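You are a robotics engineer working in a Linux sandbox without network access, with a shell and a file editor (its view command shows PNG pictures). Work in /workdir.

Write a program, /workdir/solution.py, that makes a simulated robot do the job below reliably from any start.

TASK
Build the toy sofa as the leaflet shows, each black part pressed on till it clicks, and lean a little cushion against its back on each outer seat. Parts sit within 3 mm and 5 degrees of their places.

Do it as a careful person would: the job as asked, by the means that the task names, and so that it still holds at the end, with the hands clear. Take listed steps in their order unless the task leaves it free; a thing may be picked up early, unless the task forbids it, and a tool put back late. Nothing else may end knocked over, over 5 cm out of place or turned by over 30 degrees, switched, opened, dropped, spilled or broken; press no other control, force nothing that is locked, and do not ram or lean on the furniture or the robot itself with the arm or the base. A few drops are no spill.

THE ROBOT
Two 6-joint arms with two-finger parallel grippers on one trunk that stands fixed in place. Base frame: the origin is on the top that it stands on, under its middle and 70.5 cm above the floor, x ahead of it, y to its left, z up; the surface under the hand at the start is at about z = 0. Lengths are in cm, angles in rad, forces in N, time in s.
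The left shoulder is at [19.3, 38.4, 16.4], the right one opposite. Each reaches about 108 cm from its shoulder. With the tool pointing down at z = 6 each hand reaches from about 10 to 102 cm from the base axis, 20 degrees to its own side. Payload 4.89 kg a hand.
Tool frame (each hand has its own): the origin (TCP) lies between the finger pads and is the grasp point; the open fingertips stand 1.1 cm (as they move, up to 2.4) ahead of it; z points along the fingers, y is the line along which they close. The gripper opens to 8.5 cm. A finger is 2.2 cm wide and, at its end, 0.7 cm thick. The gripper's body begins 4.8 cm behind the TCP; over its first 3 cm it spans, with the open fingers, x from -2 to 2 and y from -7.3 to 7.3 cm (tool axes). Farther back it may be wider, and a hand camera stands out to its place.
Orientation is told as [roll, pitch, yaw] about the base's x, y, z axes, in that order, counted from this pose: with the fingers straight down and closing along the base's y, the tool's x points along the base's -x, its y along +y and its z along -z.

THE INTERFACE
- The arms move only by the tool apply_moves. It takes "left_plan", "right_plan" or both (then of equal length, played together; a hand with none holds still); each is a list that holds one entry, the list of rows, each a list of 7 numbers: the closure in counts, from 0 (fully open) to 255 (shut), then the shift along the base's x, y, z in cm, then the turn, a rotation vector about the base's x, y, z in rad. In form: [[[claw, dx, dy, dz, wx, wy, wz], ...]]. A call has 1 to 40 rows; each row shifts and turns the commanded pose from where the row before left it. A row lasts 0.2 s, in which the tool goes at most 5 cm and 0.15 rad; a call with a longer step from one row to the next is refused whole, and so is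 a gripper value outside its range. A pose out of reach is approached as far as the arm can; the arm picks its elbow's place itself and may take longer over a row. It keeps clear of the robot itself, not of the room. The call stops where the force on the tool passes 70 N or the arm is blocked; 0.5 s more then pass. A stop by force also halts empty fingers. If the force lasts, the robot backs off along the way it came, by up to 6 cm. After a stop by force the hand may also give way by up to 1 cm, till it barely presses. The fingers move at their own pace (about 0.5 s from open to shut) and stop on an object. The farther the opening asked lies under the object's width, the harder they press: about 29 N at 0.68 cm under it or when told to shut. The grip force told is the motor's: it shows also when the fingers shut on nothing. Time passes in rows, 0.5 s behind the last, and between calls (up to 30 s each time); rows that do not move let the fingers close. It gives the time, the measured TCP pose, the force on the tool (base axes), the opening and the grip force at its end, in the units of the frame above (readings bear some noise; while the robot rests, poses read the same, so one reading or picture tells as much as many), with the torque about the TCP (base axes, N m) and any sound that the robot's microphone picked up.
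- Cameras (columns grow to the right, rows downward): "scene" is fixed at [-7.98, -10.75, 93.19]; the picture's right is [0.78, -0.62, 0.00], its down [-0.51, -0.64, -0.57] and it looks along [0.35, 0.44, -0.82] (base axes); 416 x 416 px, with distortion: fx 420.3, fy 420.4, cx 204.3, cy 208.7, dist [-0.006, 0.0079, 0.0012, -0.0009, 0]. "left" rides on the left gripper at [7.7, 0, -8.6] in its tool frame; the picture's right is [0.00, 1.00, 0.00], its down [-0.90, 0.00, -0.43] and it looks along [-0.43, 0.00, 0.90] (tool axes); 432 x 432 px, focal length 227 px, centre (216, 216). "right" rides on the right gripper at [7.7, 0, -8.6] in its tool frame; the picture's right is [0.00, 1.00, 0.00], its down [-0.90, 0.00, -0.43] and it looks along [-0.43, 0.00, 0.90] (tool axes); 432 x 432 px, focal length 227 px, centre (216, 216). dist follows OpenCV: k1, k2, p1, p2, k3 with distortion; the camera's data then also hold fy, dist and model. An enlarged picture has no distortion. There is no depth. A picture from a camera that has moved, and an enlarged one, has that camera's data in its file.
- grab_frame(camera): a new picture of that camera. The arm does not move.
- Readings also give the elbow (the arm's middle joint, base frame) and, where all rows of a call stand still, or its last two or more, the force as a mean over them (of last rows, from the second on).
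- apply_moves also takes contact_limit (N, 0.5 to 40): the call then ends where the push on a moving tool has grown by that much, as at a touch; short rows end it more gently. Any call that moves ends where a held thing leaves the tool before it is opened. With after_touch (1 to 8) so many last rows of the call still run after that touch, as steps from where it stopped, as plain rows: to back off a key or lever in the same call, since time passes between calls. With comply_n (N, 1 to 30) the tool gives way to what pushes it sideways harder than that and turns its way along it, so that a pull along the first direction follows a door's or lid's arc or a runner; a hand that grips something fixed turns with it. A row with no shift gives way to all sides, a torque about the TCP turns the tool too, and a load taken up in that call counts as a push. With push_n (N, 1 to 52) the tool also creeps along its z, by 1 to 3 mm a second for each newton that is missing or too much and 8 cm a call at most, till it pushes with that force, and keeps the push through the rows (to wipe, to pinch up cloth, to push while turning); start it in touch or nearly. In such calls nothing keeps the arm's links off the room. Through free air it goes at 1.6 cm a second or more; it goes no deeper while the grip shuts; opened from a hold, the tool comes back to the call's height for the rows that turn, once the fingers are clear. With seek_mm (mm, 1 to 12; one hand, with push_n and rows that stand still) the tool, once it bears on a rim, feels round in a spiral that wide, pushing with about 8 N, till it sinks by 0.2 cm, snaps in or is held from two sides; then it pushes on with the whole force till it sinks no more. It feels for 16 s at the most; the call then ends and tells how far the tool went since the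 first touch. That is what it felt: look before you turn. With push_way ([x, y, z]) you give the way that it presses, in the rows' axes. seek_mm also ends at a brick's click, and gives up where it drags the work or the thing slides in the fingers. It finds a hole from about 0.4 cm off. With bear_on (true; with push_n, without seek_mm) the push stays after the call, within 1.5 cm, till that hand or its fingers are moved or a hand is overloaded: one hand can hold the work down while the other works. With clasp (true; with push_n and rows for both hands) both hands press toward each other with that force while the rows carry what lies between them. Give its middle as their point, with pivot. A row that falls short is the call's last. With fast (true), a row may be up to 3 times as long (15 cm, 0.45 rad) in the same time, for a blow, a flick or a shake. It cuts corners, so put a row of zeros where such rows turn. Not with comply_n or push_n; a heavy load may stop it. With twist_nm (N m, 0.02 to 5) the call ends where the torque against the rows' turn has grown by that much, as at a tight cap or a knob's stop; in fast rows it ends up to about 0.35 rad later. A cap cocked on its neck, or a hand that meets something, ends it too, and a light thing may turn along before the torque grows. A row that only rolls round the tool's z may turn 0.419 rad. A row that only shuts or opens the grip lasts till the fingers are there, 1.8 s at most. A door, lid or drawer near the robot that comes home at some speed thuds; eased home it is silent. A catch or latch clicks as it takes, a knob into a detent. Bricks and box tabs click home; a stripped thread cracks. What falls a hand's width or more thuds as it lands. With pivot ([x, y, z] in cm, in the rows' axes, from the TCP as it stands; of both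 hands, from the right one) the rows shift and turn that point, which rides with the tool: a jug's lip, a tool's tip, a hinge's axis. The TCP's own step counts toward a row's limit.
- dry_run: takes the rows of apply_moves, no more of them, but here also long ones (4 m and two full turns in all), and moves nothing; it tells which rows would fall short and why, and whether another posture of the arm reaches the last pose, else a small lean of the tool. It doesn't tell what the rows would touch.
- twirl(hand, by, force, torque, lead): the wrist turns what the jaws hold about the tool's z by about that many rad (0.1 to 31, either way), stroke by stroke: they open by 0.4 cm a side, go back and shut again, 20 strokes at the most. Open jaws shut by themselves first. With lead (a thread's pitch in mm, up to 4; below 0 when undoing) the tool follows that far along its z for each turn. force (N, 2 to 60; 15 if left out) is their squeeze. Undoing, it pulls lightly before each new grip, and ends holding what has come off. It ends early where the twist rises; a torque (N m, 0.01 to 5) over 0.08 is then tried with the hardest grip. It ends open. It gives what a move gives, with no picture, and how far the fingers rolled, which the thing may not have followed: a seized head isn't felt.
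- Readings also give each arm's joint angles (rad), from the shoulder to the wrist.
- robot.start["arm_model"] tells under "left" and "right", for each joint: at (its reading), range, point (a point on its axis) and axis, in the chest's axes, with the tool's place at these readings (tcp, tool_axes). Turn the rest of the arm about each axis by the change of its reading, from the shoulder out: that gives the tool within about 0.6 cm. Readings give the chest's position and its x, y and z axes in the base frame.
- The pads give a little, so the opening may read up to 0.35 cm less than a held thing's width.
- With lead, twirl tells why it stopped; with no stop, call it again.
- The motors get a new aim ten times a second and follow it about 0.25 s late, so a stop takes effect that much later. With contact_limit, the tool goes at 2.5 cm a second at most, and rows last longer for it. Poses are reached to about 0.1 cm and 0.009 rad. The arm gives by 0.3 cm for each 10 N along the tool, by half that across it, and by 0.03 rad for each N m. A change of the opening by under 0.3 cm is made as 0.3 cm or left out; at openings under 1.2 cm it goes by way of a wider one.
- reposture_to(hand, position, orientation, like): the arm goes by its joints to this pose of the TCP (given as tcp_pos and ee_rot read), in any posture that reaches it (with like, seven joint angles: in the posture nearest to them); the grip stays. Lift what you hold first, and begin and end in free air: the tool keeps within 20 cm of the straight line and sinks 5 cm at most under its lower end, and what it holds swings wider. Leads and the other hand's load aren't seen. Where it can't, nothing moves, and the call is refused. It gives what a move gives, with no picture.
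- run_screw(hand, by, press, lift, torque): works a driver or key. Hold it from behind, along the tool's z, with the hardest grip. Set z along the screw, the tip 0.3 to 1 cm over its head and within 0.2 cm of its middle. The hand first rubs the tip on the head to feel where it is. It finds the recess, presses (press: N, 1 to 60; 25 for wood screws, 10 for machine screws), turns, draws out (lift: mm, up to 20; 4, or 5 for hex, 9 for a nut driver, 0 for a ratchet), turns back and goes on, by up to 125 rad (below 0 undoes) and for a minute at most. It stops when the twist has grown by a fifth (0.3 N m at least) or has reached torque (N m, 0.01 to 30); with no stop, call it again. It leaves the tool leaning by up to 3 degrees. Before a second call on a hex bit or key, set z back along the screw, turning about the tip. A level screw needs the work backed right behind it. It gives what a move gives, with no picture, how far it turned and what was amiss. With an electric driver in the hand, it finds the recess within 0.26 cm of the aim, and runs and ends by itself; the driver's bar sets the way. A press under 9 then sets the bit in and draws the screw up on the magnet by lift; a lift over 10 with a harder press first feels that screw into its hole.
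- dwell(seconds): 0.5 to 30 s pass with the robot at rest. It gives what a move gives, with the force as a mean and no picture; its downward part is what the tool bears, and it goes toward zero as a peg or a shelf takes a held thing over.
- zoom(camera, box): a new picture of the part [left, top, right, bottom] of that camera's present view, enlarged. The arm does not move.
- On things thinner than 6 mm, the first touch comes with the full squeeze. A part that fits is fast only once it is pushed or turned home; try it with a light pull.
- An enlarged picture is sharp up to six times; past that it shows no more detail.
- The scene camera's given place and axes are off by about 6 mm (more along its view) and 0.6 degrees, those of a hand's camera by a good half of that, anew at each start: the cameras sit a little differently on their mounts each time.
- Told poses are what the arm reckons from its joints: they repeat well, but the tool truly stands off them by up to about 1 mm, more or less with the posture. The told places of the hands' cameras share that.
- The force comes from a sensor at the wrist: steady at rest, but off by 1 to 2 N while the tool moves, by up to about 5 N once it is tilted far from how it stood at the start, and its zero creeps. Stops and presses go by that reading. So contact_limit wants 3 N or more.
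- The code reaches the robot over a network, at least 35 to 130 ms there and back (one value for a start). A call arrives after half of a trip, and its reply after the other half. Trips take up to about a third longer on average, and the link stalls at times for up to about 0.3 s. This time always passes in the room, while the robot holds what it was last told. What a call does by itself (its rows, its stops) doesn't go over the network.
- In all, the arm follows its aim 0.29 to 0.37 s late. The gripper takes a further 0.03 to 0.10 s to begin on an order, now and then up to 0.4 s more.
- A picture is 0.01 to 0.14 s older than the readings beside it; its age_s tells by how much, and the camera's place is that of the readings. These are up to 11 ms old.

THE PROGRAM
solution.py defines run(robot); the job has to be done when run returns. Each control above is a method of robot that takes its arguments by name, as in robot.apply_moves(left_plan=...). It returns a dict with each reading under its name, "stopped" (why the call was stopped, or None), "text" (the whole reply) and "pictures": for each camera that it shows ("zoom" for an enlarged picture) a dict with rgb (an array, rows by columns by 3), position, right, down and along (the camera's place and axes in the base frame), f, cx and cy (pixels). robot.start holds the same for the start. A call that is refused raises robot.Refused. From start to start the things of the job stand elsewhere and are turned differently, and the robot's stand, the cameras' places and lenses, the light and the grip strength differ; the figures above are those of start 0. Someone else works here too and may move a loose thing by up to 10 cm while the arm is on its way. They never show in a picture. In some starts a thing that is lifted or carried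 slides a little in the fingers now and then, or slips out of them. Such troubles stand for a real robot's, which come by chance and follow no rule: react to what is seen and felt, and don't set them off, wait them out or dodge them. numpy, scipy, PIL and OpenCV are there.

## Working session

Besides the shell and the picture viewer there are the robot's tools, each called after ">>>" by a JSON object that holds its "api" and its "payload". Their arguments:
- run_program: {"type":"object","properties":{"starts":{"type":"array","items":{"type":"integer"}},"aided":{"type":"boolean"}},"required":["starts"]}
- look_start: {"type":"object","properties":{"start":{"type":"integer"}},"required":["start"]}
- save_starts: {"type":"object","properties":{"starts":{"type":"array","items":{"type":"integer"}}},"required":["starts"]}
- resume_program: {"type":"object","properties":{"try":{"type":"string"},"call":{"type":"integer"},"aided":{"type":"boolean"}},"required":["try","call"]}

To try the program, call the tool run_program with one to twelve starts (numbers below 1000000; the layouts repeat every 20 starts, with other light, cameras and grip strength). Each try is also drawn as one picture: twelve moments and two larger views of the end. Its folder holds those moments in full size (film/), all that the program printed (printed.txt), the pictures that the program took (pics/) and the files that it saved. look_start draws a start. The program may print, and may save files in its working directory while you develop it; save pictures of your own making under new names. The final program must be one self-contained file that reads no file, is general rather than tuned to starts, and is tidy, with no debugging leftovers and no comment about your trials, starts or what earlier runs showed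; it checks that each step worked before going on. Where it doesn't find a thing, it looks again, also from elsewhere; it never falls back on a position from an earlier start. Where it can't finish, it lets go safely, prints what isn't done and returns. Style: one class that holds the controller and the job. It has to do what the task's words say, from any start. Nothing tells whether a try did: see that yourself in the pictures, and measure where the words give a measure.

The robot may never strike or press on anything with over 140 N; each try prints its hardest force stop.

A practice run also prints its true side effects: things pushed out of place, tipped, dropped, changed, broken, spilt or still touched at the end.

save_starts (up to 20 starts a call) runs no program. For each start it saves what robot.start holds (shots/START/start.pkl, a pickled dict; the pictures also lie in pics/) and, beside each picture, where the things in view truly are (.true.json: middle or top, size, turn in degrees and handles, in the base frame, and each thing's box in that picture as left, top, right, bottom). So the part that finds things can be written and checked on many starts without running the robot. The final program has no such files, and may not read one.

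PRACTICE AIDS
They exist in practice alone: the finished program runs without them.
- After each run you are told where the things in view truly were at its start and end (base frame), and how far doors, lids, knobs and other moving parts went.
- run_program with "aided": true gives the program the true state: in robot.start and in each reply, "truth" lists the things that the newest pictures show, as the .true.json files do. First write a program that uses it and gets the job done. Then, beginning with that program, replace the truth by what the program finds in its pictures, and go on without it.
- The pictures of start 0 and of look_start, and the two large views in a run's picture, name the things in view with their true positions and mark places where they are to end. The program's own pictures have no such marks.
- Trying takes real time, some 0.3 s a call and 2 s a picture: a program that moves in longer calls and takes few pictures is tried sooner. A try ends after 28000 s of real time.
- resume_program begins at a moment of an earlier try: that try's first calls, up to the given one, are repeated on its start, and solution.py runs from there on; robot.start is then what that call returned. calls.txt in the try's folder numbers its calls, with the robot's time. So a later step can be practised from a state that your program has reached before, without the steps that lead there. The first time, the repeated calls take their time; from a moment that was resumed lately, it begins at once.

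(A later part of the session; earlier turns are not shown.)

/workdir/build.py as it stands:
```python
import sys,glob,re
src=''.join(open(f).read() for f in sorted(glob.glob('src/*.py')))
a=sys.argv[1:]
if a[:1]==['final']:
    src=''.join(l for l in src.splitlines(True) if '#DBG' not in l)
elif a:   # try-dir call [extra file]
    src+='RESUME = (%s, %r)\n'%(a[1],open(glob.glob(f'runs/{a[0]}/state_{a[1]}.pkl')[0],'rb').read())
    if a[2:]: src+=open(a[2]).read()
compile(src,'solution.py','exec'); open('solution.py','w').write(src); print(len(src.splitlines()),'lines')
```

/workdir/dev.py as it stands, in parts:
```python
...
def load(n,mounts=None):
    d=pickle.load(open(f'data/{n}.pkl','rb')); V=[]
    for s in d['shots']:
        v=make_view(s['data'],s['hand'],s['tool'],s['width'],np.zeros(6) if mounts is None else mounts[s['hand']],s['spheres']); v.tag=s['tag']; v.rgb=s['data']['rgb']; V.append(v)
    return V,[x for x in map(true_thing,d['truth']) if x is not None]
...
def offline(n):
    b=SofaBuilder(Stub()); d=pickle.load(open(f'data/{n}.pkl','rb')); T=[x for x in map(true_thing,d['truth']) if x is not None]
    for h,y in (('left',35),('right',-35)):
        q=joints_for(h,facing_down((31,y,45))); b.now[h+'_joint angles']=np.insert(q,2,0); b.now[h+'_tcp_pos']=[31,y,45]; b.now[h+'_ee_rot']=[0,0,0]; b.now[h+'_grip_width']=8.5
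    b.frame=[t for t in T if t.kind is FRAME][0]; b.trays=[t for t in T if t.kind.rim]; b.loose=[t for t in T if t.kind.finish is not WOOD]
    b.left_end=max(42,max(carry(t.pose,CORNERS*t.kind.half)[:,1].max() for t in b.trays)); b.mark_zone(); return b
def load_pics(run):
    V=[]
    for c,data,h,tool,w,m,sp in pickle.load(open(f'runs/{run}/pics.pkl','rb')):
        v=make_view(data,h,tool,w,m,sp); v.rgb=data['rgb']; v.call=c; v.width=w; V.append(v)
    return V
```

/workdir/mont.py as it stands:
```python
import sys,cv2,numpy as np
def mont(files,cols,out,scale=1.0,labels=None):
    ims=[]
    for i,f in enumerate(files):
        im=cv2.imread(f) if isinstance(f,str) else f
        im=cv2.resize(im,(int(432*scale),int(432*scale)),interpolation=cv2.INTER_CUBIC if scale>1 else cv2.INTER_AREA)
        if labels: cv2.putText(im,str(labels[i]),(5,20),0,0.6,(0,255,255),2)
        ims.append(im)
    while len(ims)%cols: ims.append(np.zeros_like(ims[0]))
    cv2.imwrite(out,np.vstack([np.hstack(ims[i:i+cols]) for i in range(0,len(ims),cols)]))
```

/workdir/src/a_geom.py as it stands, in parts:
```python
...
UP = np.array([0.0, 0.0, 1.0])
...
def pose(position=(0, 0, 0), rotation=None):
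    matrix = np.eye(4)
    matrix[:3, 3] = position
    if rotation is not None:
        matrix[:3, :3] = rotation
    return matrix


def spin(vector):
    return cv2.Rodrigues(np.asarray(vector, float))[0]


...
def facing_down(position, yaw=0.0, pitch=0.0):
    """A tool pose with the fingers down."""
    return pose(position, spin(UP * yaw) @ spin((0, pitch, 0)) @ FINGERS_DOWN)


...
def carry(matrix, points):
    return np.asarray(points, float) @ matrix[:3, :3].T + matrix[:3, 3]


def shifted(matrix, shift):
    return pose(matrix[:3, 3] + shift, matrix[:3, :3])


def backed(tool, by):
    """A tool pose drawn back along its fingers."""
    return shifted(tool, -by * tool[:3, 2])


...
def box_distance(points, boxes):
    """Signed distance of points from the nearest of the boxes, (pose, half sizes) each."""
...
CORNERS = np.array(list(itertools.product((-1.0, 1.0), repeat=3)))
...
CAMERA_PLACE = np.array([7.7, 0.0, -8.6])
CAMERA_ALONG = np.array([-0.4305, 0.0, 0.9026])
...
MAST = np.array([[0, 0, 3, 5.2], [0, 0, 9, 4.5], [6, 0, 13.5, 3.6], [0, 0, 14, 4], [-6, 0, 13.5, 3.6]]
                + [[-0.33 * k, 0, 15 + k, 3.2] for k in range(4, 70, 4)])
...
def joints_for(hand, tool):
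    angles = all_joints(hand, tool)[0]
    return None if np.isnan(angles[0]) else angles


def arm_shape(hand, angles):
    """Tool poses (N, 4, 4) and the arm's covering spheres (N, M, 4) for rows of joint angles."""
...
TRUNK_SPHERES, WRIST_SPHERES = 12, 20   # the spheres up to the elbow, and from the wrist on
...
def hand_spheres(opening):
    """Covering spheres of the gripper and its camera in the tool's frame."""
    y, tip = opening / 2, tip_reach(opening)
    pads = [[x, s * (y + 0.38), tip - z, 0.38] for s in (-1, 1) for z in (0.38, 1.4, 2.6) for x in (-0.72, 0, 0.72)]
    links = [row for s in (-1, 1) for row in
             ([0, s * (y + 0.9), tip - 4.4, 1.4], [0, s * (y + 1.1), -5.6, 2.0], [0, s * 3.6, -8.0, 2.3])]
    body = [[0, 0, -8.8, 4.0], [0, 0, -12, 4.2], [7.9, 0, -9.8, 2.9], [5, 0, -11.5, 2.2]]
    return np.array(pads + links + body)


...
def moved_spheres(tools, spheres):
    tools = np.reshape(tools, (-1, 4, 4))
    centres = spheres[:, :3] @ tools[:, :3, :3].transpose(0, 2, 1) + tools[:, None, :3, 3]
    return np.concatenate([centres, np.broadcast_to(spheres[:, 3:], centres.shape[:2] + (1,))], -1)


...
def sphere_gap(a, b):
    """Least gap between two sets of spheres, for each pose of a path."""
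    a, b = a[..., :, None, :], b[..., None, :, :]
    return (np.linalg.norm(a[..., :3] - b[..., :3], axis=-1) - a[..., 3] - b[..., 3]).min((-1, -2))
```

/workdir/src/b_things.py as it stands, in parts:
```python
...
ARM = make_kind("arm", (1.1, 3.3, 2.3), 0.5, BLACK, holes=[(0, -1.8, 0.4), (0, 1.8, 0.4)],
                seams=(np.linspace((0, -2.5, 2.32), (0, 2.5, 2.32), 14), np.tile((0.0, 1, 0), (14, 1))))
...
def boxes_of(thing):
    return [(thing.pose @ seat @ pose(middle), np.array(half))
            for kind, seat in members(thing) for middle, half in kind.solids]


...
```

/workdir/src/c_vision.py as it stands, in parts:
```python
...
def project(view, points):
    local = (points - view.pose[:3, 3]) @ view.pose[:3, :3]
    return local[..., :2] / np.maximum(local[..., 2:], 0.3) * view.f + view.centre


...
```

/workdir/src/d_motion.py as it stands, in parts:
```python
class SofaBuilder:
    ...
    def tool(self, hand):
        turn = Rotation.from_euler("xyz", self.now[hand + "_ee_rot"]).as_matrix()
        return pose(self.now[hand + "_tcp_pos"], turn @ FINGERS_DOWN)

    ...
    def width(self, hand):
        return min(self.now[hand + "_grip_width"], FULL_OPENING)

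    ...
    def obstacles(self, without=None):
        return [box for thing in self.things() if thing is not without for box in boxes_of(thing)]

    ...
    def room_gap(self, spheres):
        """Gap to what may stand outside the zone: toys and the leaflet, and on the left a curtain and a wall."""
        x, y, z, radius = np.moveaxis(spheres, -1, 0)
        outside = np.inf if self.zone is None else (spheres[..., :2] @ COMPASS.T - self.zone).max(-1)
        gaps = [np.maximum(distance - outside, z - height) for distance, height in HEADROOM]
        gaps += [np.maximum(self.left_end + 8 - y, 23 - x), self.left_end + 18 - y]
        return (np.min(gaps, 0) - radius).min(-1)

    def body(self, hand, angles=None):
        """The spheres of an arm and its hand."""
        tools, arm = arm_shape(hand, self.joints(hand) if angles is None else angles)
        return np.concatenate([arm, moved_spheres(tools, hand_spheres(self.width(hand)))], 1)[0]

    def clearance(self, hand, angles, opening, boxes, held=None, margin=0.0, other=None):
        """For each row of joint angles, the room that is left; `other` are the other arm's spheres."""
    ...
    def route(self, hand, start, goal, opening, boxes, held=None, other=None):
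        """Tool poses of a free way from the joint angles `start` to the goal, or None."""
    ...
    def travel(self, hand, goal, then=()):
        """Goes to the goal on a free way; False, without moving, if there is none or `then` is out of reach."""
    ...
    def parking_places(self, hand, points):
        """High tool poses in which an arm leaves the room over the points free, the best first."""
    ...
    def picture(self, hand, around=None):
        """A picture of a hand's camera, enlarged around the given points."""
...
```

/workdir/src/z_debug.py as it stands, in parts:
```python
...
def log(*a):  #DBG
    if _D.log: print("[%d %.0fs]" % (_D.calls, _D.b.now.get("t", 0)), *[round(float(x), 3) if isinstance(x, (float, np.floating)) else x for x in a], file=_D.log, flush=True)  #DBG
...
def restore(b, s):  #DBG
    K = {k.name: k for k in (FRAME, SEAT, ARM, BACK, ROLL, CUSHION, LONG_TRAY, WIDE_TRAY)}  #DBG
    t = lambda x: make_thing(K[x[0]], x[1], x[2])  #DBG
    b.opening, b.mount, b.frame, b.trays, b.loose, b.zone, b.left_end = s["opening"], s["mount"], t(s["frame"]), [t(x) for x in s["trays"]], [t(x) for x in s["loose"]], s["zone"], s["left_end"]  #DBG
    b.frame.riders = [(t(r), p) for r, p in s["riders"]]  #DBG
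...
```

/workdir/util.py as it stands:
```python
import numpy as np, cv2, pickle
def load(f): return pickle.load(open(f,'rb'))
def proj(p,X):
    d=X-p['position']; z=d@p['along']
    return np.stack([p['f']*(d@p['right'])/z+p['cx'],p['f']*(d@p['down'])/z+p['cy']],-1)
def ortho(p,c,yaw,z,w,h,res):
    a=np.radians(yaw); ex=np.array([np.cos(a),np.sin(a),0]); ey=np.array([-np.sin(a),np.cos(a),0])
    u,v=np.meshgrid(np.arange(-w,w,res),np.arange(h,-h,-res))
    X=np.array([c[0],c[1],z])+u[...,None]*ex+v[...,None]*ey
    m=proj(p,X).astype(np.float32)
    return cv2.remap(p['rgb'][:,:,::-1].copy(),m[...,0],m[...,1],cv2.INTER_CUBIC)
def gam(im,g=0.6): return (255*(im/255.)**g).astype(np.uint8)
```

```bash
cd /workdir; sed -n '/left seat/,$p' runs/009_start4/log.txt | cut -c1-240 | grep -v '^  '
```

```text
[55 92s] ===== left seat
[63 124s] stock [ 40.55 -22.49] ar0(22.2,29.6,1.1)0.98 ar2(26.6,16.9,2.2)0.96 he2(27.8,24.1,1.4)0.98 se2(31.8,-19.8,1.2)0.93 ba2(33.1,27.2,3.4)0.78 se2(40.6,-22.5,1.4)0.89 se2(23.1,-22.8,1.4)0.86 cu2(47.3,-17.3,2.7)0.87 cu2(47.3,-24.7,2.7)0
[63 124s] inspected seat [ 40.58 -22.5    1.38] top [ 0. -0.  1.] x [-1.    0.02  0.  ] proof 1.505 score 0.888
[67 135s] plan left cost 2.59 width 5.6 grasp [ 0.   -0.5   1.46] [ 0. -0. -1.] tilts 0.0 0.0 to [31.59 -3.8   3.4 ]
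[68 135s] hover 59 0.966 [-0.2  -0.02 -0.01] 0.118
[71 141s] gripped 5.6 38.2 [-0.7, -0.3, 1.4] [-0.01  0.02 -0.05]
[75 146s] check frame 218 0.81 [-0.05  0.03  0.01] 0.011 [0.03 0.02 0.  ]
[78 148s] in hand 46 [1.0, 1.0] [ 0.01 -0.01 -0.05] [ 0.13  0.88 -0.1 ] [0.07 0.03 0.09 0.02 0.02 0.01] 5.6
[79 148s] check frame 113 0.91 [-0.   -0.01 -0.01] 0.063 [0.04 0.03 0.  ]
[81 154s] lowered [0.03 0.06 0.07] [0.3, 0.7, 2.7] stopped in row 12 (left hand): the force on the tool changed by as much as was asked; the commanded pose now lies on the row's line, as far along as the tool got
[86 162s]   > stopped in row 14 (left hand): the force on the tool changed by as much as was asked; the commanded pose now lies on the row's line, as far along as the tool got snap
[86 162s] press touch 0.08
[87 164s] ===== right seat
[95 182s] stock [ 31.83 -19.83] ar0(22.2,29.6,1.1)0.98 ar2(26.6,16.9,2.2)0.96 he2(27.8,24.1,1.4)0.98 ba2(33.1,27.2,3.4)0.78 se2(23.1,-22.8,1.4)0.86 cu2(47.3,-17.3,2.7)0.87 cu2(47.3,-24.7,2.7)0.85 se2(31.8,-19.8,1.4)0.75
[95 182s] inspected seat [ 31.83 -19.83   1.42] top [ 0. -0.  1.] x [-1.   -0.02  0.  ] proof 1.539 score 0.753
[99 192s] plan left cost 2.558 width 5.6 grasp [ 0.   -0.5   1.46] [ 0. -0. -1.] tilts 0.0 0.0 to [41.69  1.83  3.4 ]
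[100 192s] hover 58 0.983 [-0.16  0.06 -0.02] 0.422
[103 198s] gripped 5.6 37.9 [-0.5, 0.1, 0.7] [-0.03  0.05  0.02]
[107 203s] check frame 270 0.89 [-0.    0.07  0.  ] 0.239 [0.02 0.02 0.  ]
[110 205s] in hand 48 [1.0, 1.0] [-0.01 -0.02 -0.03] [ 0.11  1.36 -0.02] [0.06 0.03 0.09 0.02 0.02 0.01] 5.6
[111 205s] check frame 150 0.92 [-0.02  0.01 -0.  ] 0.102 [0.03 0.03 0.  ]
[113 210s]   > stopped in row 12 (left hand): the force on the tool changed by as much as was asked; the commanded pose now lies on the row's line, as far along as the tool got snap
[113 210s] lowered [ 0.04  0.05 -0.04] [0.0, -1.0, -1.6] stopped in row 12 (left hand): the force on the tool changed by as much as was asked; the commanded pose now lies on the row's line, as far along as the tool got
[115 214s] ===== middle seat
[123 225s] stock [ 23.15 -22.8 ] ar0(22.2,29.6,1.1)0.98 ar2(26.6,16.9,2.2)0.96 he2(27.8,24.1,1.4)0.98 ba2(33.1,27.2,3.4)0.78 cu2(47.3,-17.3,2.7)0.87 cu2(47.3,-24.7,2.7)0.85 se2(23.3,-22.7,1.2)0.74
[123 225s] inspected seat [ 23.34 -22.7    1.19] top [0. 0. 1.] x [-1.   -0.08  0.  ] proof 1.203 score 0.736
[127 235s] plan left cost 2.599 width 5.6 grasp [-0.    0.    1.66] [ 0.  0. -1.] tilts 0.0 0.0 to [36.59 -0.88  3.4 ]
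[128 235s] hover 68 0.706 [-0.13  0.08 -0.  ] 0.221
[131 241s] gripped 5.6 37.8 [-0.5, -0.8, 1.9] [ 0.   -0.05  0.06]
[135 246s] check frame 324 0.93 [ 0.06  0.05 -0.  ] 0.166 [0.02 0.02 0.  ]
[138 249s] in hand 35 [1.0, 1.0] [-0.18  0.02 -0.18] [ 0.05  0.   -0.05] [0.06 0.03 0.09 0.02 0.03 0.01] 5.6
[139 249s] check frame 171 0.94 [ 0.01 -0.01 -0.01] 0.046 [0.02 0.02 0.  ]
[141 254s] lowered [ 0.02 -0.03 -0.02] [-1.1, 1.3, 6.6] None
[146 263s] press touch 0.14
[147 264s]   > None snap
[147 264s] press 15 0.01 [-3.7, 3.2, 14.2] snap
[148 266s] ===== left arm
[154 276s] stock [22.16 29.64] ar2(26.6,16.9,2.2)0.96 he2(27.8,24.1,1.4)0.98 ba2(33.1,27.2,3.4)0.78 cu2(47.3,-17.3,2.7)0.87 cu2(47.3,-24.7,2.7)0.85 ar0(22.2,29.6,1.6)0.73
[154 276s] inspected arm [22.16 29.58  1.58] top [-1.  -0.1  0. ] x [-0. -0. -1.] proof 1.056 score 0.725
[158 290s] plan right cost 6.469 width 6.6 grasp [-1.24  0.   -0.33] [0.97 0.   0.26] tilts 0.262 0.262 to [23.79 31.72  1.6 ]
[159 290s] hover 71 1.0 [ 0.11  0.03 -0.04] 0.357
[162 296s] gripped 6.6 37.7 [0.6, 0.1, 0.7] [-0.09 -0.03  0.03]
[166 301s] in hand 46 [0.93, 0.96] [ 0.07  0.   -0.  ] [ 0.06 -2.14  0.  ] [0.09 0.06 0.09 0.02 0.03 0.01] 6.6
[168 306s] lowered [-0.05  0.02  0.01] [0.9, -0.1, 0.5] stopped in row 12 (right hand): the force on the tool changed by as much as was asked; the commanded pose now lies on the row's line, as far along as the tool got
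[170 310s] no route right [ 29.38 -28.5   44.4 ]
[170 310s] no route right [ 32.08 -35.01  44.4 ]
[170 310s] no route right [ 33.  -42.   44.4]
[170 310s] no route right [ 32.08 -48.99  44.4 ]
[170 310s] no route right [ 29.38 -55.5   44.4 ]
[170 310s] no route right [ 23.36 -62.68  44.4 ]
[170 310s] no route right [ 15.23 -67.37  44.4 ]
[170 310s] no route right [  6.  -69.   44.4]
[170 310s] no look left [23.79 31.72  1.6 ]
[170 310s] no route right [23.79 29.48 19.38]
[170 310s] no route right [23.45 30.46 18.01]
[170 310s] no route right [23.79 26.2  24.79]
[178 328s] stock [23.79 31.72] ar2(26.6,16.9,2.2)0.96 he2(27.8,24.1,1.4)0.98 ba2(33.1,27.2,3.4)0.78 cu2(47.3,-17.3,2.7)0.87 cu2(47.3,-24.7,2.7)0.85 ar0(23.8,32.0,1.5)0.76
[178 328s] inspected arm [23.83 31.98  1.46] top [ 0.   -1.    0.07] x [-0.01  0.07  1.  ] proof 0.454 score 0.763
[182 335s] plan left cost 4.702 width 6.6 grasp [1.14 0.   1.98] [-0.5   0.   -0.87] tilts 0.978 0.524 to [27.7  -5.21  4.7 ]
[183 335s] hover 79 0.987 [-0.13  0.13  0.03] 0.25
[185 338s] Traceback (most recent call last):
RuntimeError: the fingers touched something before they were round the arm

[185 338s] end; cpu 40.464 pics 40
```

```bash
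cd /workdir; cat >> dev.py <<'E'
def show(run,lo,hi,name='v/a.png',cols=4,size=400):
    V=[v for v in load_pics(run) if lo<=v.call<=hi]; ims=[]
    for v in V:
        im=cv2.resize(gam(v.rgb[:,:,::-1].copy(),.65),(size,size),interpolation=cv2.INTER_AREA); cv2.putText(im,'%d %s'%(v.call,v.hand),(4,16),0,.55,(0,0,255),1); ims.append(im)
    while len(ims)%cols: ims.append(ims[0]*0)
    cv2.imwrite(name,np.vstack([np.hstack(ims[k:k+cols]) for k in range(0,len(ims),cols)])); return V
def from_state(run,call):
    b=offline(0); restore(b,pickle.load(open(f'runs/{run}/state_{call}.pkl','rb'))); return b
E
cat > show.py <<'E'
exec(open('dev.py').read())
show(sys.argv[1],int(sys.argv[2]),int(sys.argv[3]),cols=int(sys.argv[4]) if sys.argv[4:] else 4)
E
python3 show.py 009_start4 116 185; tail -22 runs/009_start4/calls.txt | cut -c1-200; ls runs/009_start4/film
```

```text
164 297.8 s dry_run
165 301.3 s apply_moves
166 301.4 s zoom
167 303.0 s apply_moves
168 306.0 s apply_moves
169 307.6 s apply_moves
170 309.7 s apply_moves
171 315.1 s dry_run
172 317.8 s apply_moves
173 318.0 s zoom
174 318.2 s dry_run
175 324.1 s apply_moves
176 324.4 s dry_run
177 328.0 s apply_moves
178 328.1 s zoom
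179 328.8 s dry_run
180 330.6 s apply_moves
181 330.7 s dry_run
182 334.9 s apply_moves
183 335.0 s zoom
184 336.6 s apply_moves
185 337.7 s apply_moves
00_0s.png
01_20s.png
02_42s.png
03_64s.png
04_86s.png
05_118s.png
06_143s.png
07_175s.png
08_207s.png
09_249s.png
10_294s.png
11_338s.png
```

View /workdir/v/a.png

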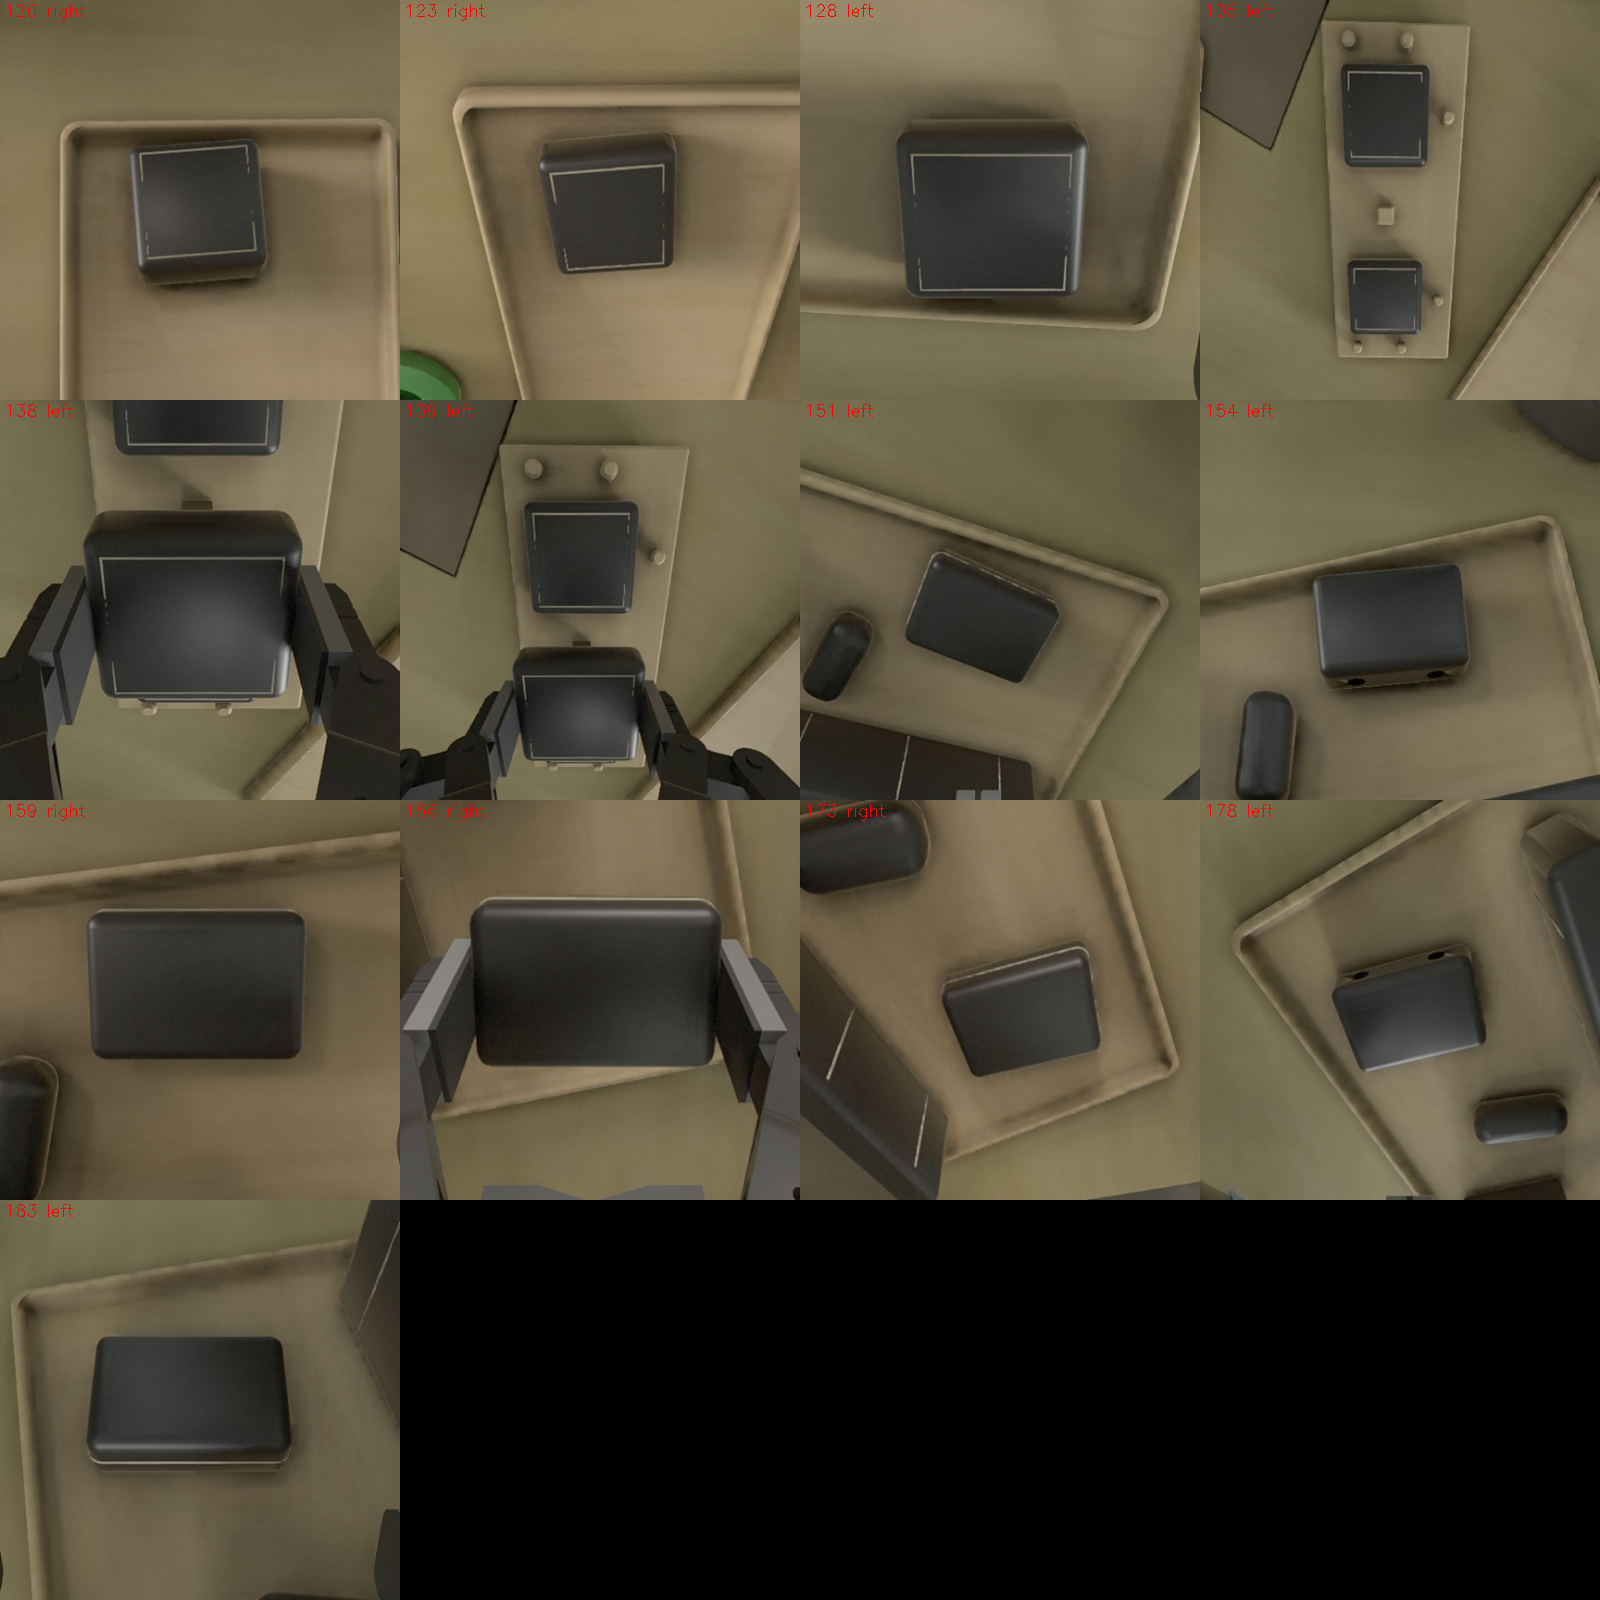

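View /workdir/runs/009_start4/film.png

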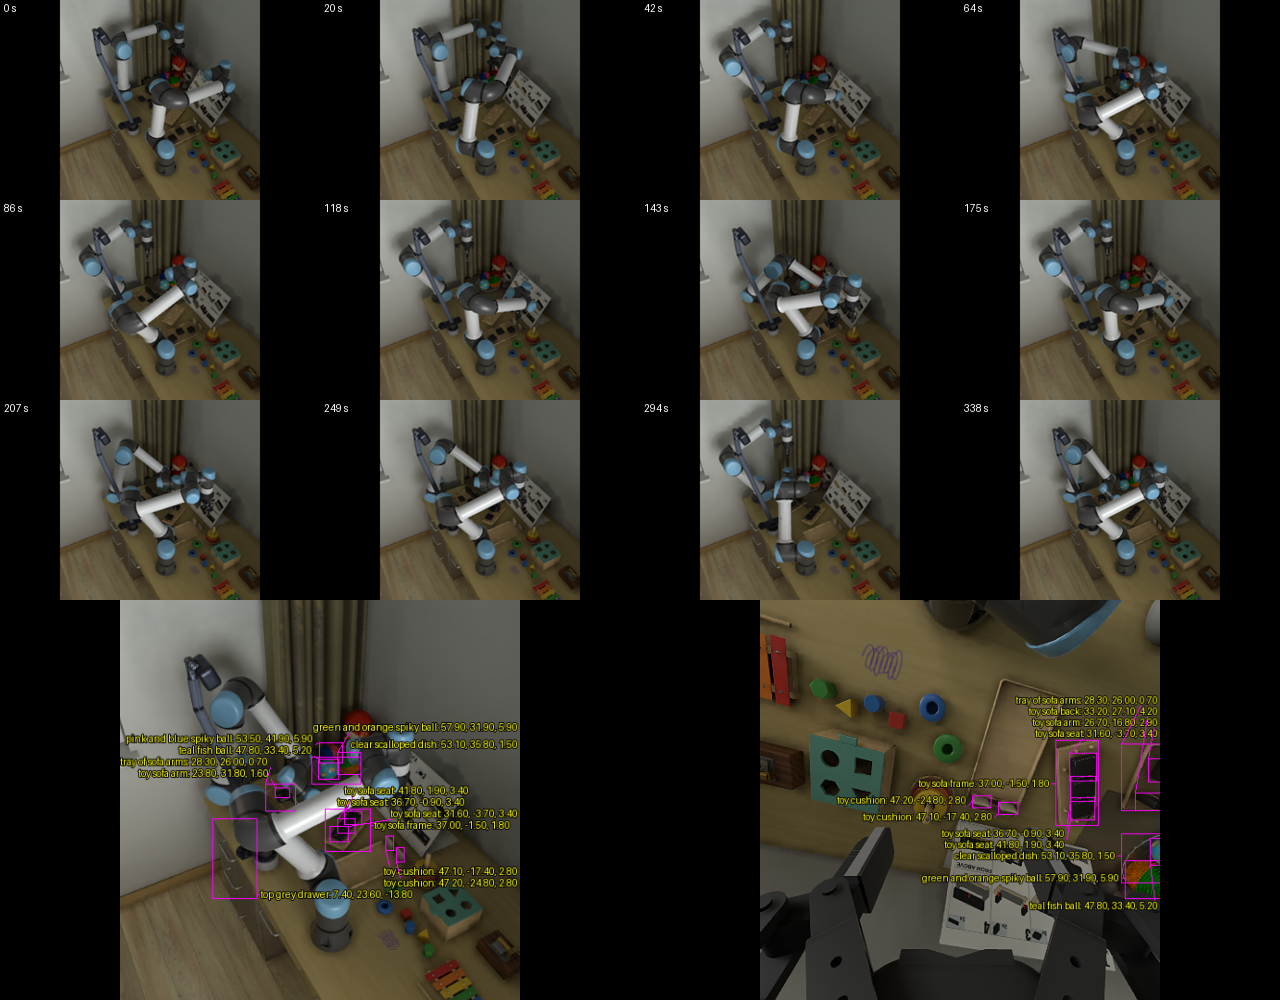

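```bash
cd /workdir; cat > t9.py <<'E'
exec(open('dev.py').read())
V=load_pics('009_start4'); v=V[-1]; b=from_state('009_start4',148)
print(v.tool, joints_for('left',v.tool))
oth=[t for t in b.loose if t.kind is ARM and t.pose[1,3]<20][0]; print(oth.pose); oth.pose[2,3]=2.8
for d in (0,2.5,4,5,6.5):
    T=backed(v.tool,-d); q=joints_for('left',T); s=b.body('left',q)
    g=box_distance(s[:,:3],boxes_of(oth))-s[:,3]; print(d,g.min(),g.argmin(),len(s),s[g.argmin()])
im=cv2.imread('runs/009_start4/film/11_338s.png'); print(im.shape); cv2.imwrite('v/a.png',gam(cv2.resize(im,None,fx=2.5,fy=2.5,interpolation=cv2.INTER_CUBIC),.6))
E
python3 t9.py
```

```text
[[-0.    1.    0.01 23.77]
 [ 0.56 -0.01  0.83 24.66]
 [ 0.83  0.01 -0.56  6.31]
 [ 0.    0.    0.    1.  ]] [ 0.8   0.19  2.29  1.67  2.19 -0.5 ]
[[-0.06 -1.    0.   26.57]
 [ 1.   -0.06 -0.   16.92]
 [ 0.    0.    1.    2.2 ]
 [ 0.    0.    0.    1.  ]]
0 2.1406347667054915 52 56 [23.7  17.37 11.24  4.  ]
2.5 0.9981449397900652 52 56 [23.72 19.44  9.84  4.  ]
4 0.815471870176613 52 56 [23.73 20.68  9.    4.  ]
5 0.9483141814553679 52 56 [23.74 21.51  8.44  4.  ]
6.5 0.6442862973117496 53 56 [23.73 20.1   9.39  4.2 ]
(400, 640, 3)
```

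View /workdir/v/a.png

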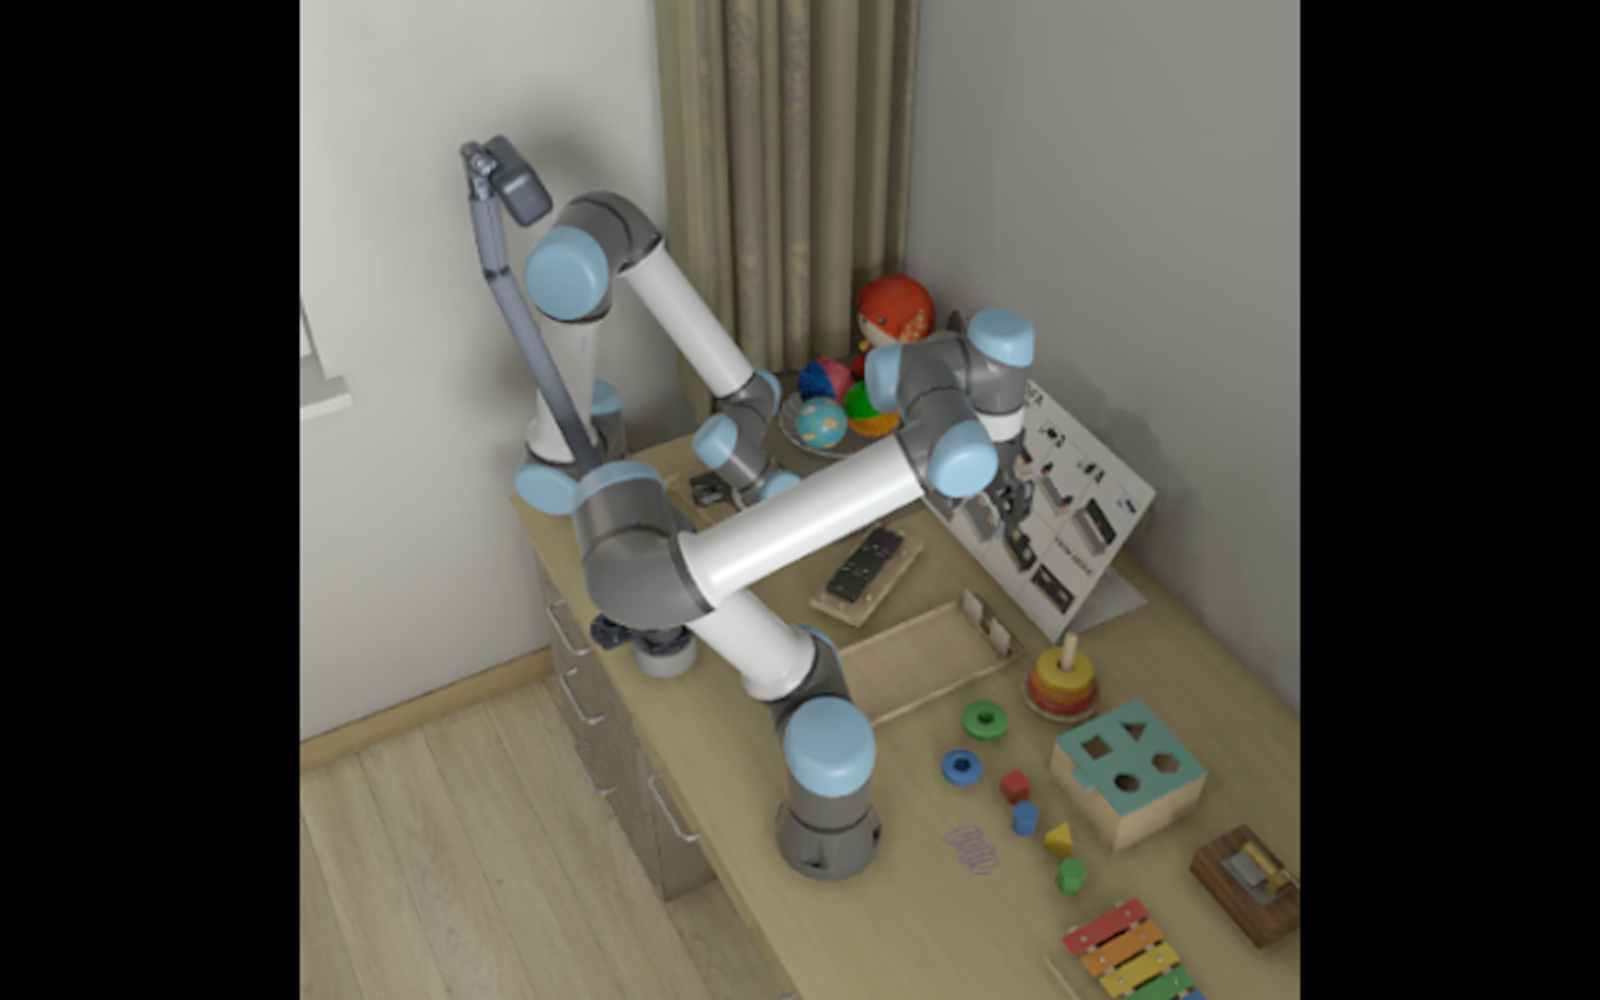

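```bash
cd /workdir; cat > x1.py <<'E'
def resumed(b):
    for yaw,op in ((0,7.5),(np.pi/2,7.5),(np.pi/2,2.5)):
        b.opening['left']=op
        log(b.travel('left',facing_down((38,14,22),yaw+np.pi)), b.tool('left'))
        T=b.tool('left'); log('LEFT',T.tolist(),b.width('left'))
        R=spin((np.pi/2-0.45,0,0))@facing_down(UP,np.pi/2)[:3,:3]
        ray=R@CAMERA_ALONG; log(ray)
        G=pose(np.array([38,14,30])-ray*33-R@CAMERA_PLACE,R)
        log(b.travel('right',G)); b.picture('right',carry(T,CORNERS*(9,9,11)+(0,0,-8)))
E
python3 build.py 009_start4 55 x1.py
```

```text
1521 lines
```

>>> {"api": "resume_program", "payload": {"try": "009_start4", "call": 55}}

```text
start 4: the program ran to its end; ended at 116 s after 16 calls; force stops 0; side effects: none; picture: runs/010_start4/film.png
truly, at the start (base frame, cm): toy sofa frame middle [37.0, -1.6, 1.8], turned -151.0 degrees; toy cushion middle [47.1, -17.4, 2.8], turned -89.0 degrees; toy cushion middle [47.2, -24.8, 2.8], turned -89.0 degrees; toy sofa seat middle [23.1, -22.8, 1.5], turned -85.0 degrees; toy sofa seat middle [31.8, -19.9, 1.5], turned -88.0 degrees; toy sofa seat middle [40.5, -22.6, 1.5], turned -91.0 degrees; toy sofa arm middle [22.3, 29.5, 1.6], turned 178.0 degrees; toy sofa arm middle [26.7, 16.9, 2.8], turned -87.0 degrees; toy sofa back middle [33.2, 27.1, 4.2], turned -77.0 degrees; toy head roll middle [27.9, 24.1, 1.7], turned -5.0 degrees; yellow stacking ring middle [50.0, -37.5, 6.1], turned -90.0 degrees; grey plush raccoon middle [71.9, 27.6, 9.0]; green and orange spiky ball middle [57.9, 31.9, 5.9], turned 11.0 degrees; toy sofa leaflet middle [65.2, -7.8, 13.3], turned -90.0 degrees; orange stacking ring middle [50.0, -37.5, 4.3], turned -90.0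 degrees; teal fish ball middle [47.8, 33.4, 5.2], turned -90.0 degrees
truly, at the end (base frame, cm): toy sofa frame middle [37.0, -1.6, 1.8], turned -151.0 degrees; toy cushion middle [47.1, -17.4, 2.8], turned -89.0 degrees; toy cushion middle [47.2, -24.8, 2.8], turned -89.0 degrees; toy sofa seat middle [23.1, -22.8, 1.5], turned -85.0 degrees; toy sofa seat middle [31.8, -19.9, 1.5], turned -88.0 degrees; toy sofa seat middle [40.5, -22.6, 1.5], turned -91.0 degrees; toy sofa arm middle [22.3, 29.5, 1.6], turned 178.0 degrees; toy sofa arm middle [26.7, 16.9, 2.8], turned -87.0 degrees; toy sofa back middle [33.2, 27.1, 4.2], turned -77.0 degrees; toy head roll middle [27.9, 24.1, 1.7], turned -5.0 degrees; tray of sofa arms middle [28.3, 26.0, 0.7], turned -77.0 degrees; teal fish ball middle [47.8, 33.4, 5.2], turned -90.0 degrees; green and orange spiky ball middle [57.9, 31.9, 5.9], turned 11.0 degrees; clear scalloped dish middle [53.1, 35.8, 1.5], turned -90.0 degrees; tray of sofa seats middle [34.7, -21.2, 0.8], turned -89.0 degrees; pink and blue spiky ball middle [53.5, 41.9, 5.9], turned 13.0 degrees
truly, parts that move: left birch drawer slides from 0 (shut) to 304 (open) mm: 0 at the start, 0 to 0 on the way, 0 at the end; shape sorter lid turns from 0 (shut) to 115 (open) degrees: -0 at the start, -0 to -0 on the way, -0 at the end
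```

```bash
cd /workdir; ls runs | tail -1; cat runs/010*/log.txt | cut -c1-200
```

```text
010_start4
[57 102s] True [[ 1.    0.01  0.   38.  ]
 [ 0.01 -1.    0.01 13.95]
 [ 0.   -0.01 -1.   21.98]
 [ 0.    0.    0.    1.  ]]
[57 102s] LEFT [[0.999982361185619, 0.005610397399291184, 0.0019495534504438226, 38.0], [0.005592613250300899, -0.9999437613946042, 0.009010922541190299, 13.95], [0.0019999986666669337, -0.00899986050
[57 102s] [ 0.  1. -0.]
[59 106s] True
[62 111s] True [[ 0.01  1.    0.01 38.05]
 [ 1.   -0.01  0.   14.05]
 [ 0.    0.   -1.   22.05]
 [ 0.    0.    0.    1.  ]]
[62 111s] LEFT [[0.0052036080916295635, 0.999973857046135, 0.005020725754786748, 38.05], [0.9999784610421176, -0.005223584267839865, 0.0039738670378986615, 14.05], [0.003999989333341866, 0.00499993916
[62 111s] [ 0.  1. -0.]
[64 112s] True
[67 114s] True [[-0.    1.    0.   38.  ]
 [ 1.    0.   -0.   13.97]
 [-0.    0.   -1.   22.03]
 [ 0.    0.    0.    1.  ]]
[67 114s] LEFT [[-0.0017963033748093493, 0.9999983866054567, 8.98159172076909e-06, 38.0], [0.9999858866516658, 0.0017963258288354322, -0.0049999710997536044, 13.97], [-0.004999979166692708, 0.0, -0.99
[67 114s] [ 0.  1. -0.]
[69 116s] True
[70 116s] end; cpu 0.213 pics 3
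```

```bash
cd /workdir; cat > t9.py <<'E'
exec(open('dev.py').read())
V=load_pics('010_start4'); L=[l for l in open('runs/010_start4/log.txt') if 'LEFT' in l]; ims=[]
b=offline(4)
for v,l in zip(V,L):
    T=np.array(eval(l[l.index('[['):l.index(']]')+2])); w=float(l.split()[-1])
    im=cv2.resize(gam(v.rgb[:,:,::-1].copy(),.55),None,fx=1.5,fy=1.5,interpolation=cv2.INTER_CUBIC)
    b.now['left_grip_width']=w
    for s in b.body('left',joints_for('left',T))[WRIST_SPHERES+4:]:
        u=project(v,s[:3]); r=s[3]*v.f/((s[:3]-v.pose[:3,3])@v.pose[:3,2]); cv2.circle(im,tuple(((u+.5)*1.5).astype(int).tolist()),int(r*1.5),(0,0,255),1)
    ims.append(im)
cv2.imwrite('v/a.png',np.hstack(ims))
E
python3 t9.py
```

```text
(no output)
```

View /workdir/v/a.png

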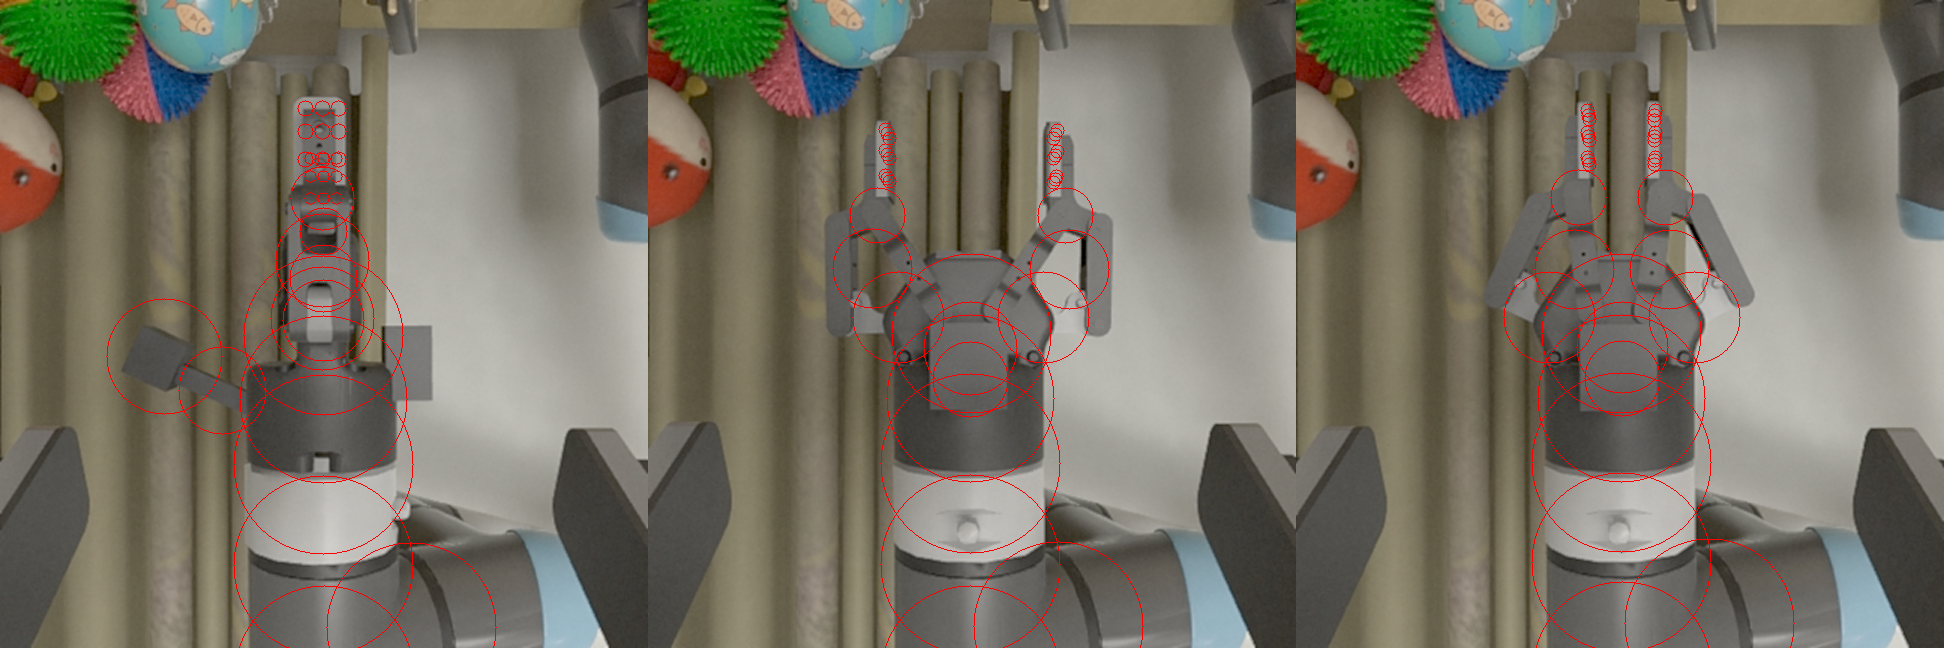

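```bash
cd /workdir; python3 - <<'E'
s=open('src/a_geom.py').read()
a=s.index('    links = [row for s in (-1, 1)'); b=s.index('    return np.array(pads + links + body)')
s=s[:a]+'''    links = [(y + 0.8, tip - 1.4, 0.65), (y + 0.8, tip - 2.6, 0.65), (y + 0.9, tip - 4.4, 1.4), (y + 1.1, -5.6, 2.0),
             (3.6, -8.0, 2.3), *np.linspace((y + 2.4, tip - 5.3, 1.25), (5.9, -6.6 - y / 2, 1.3), 3)]
    links = [[0, s * side, z, radius] for s in (-1, 1) for side, z, radius in links]
    body = [[0, 0, -8.8, 4.0], [0, 0, -12, 4.2], [7.9, 0, -9.8, 2.9], [5, 0, -11.5, 2.2], [-3.9, 0, -9.6, 2.6],
            [-3.9, 0, -11.4, 2.6]]
'''+s[b:]
open('src/a_geom.py','w').write(s)
E
cat > t9.py <<'E'
exec(open('dev.py').read())
P=pickle.load(open('runs/009_start4/pics.pkl','rb')); p=[x for x in P if x[0]==166][0]; b=from_state('009_start4',148)
T=backed(shifted(p[3],-4.5*UP),5.5); q=joints_for('right',T); print(T,q)
other=p[6][:56]; print(other[-1],other[8:14])
b.loose=[t for t in b.loose if not(t.kind is ARM and t.pose[1,3]>25)]
for G in b.parking_places('right',[T[:3,3]])[:3]:
    e=joints_for('right',G); print(G[:3,3],e)
    print(b.route('right',q,G,7.5,b.obstacles(),None,other) is not None)
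    A=np.linspace(q,e,12); tools,arm=arm_shape('right',A); g=moved_spheres(tools,hand_spheres(7.5)); ev=np.concatenate([arm[:,3:],g],1)
    print(b.clearance('right',A,7.5,b.obstacles(),None,1.2,other)); print(' mast',sphere_gap(ev,MAST),'\n other',sphere_gap(ev,other),'\n room',b.room_gap(ev[:,9:]))
E
python3 t9.py
```

```text
[[ 0.   -1.    0.   23.81]
 [-0.97 -0.   -0.26 33.36]
 [ 0.26  0.   -0.97  8.2 ]
 [ 0.    0.    0.    1.  ]] [ 1.19  0.94  0.83  1.53  1.66 -0.37]
[25.14 31.02 56.01  2.2 ] [[ -6.74  28.24  37.1    5.2 ]
 [ -9.91  28.25  42.28   5.2 ]
 [-13.08  28.26  47.46   5.2 ]
 [-16.26  28.27  52.63   6.2 ]
 [-16.24  35.07  52.63   6.  ]
 [-16.22  41.07  52.63   6.  ]]
[ 32.08 -35.01  44.4 ] [-0.26 -0.55  1.7   1.15  1.57 -0.52]
False
[ 0.74 -3.49  2.17  6.74  7.76  8.89  8.78  8.68  8.58  8.48  8.38  8.28]
 mast [ 5.41 10.67 14.86 17.82 19.69 18.64 17.7  17.12 16.93 16.96 17.03 13.62] 
 other [ 3.92 -1.69  3.97 10.67 18.81 26.36 32.41 37.8  40.98 40.8  40.95 39.  ] 
 room [ 3.52  5.71  4.94  6.74  7.76 11.11 13.3  15.35 16.96 15.02 15.35 14.94]
[ 29.38 -28.5   44.4 ] [ 0.   -0.55  1.7   1.15  1.57 -0.52]
False
[ 0.74 -3.51 -1.14  3.93  8.99  8.89  8.78  8.68  8.58  8.48  8.38  8.28]
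 mast [ 5.41  9.99 13.93 17.01 19.26 19.75 18.73 17.91 17.33 17.   16.94 16.96] 
 other [ 3.92 -1.71  0.66  5.73 12.55 19.31 25.45 30.51 35.2  39.28 40.92 40.8 ] 
 room [ 3.52  6.6   6.88  8.63 10.4  11.94 15.38 18.04 19.92 18.56 15.38 14.94]
[ 33.  -42.   44.4] [-0.52 -0.55  1.7   1.15  1.57 -0.52]
False
[ 0.74 -3.1   4.34  4.95  7.13  8.89  8.78  8.68  8.58  8.48  8.38  8.28]
 mast [ 5.41 11.37 15.5  18.4  18.96 17.78 17.09 16.95 16.99 17.45 14.89 10.34] 
 other [ 3.92 -1.3   6.85 15.32 24.45 32.67 39.77 40.9  40.83 41.21 40.08 35.79] 
 room [ 3.52  5.12  4.34  4.95  7.13  9.   10.79 13.41 13.92 15.02 15.35 14.94]
```

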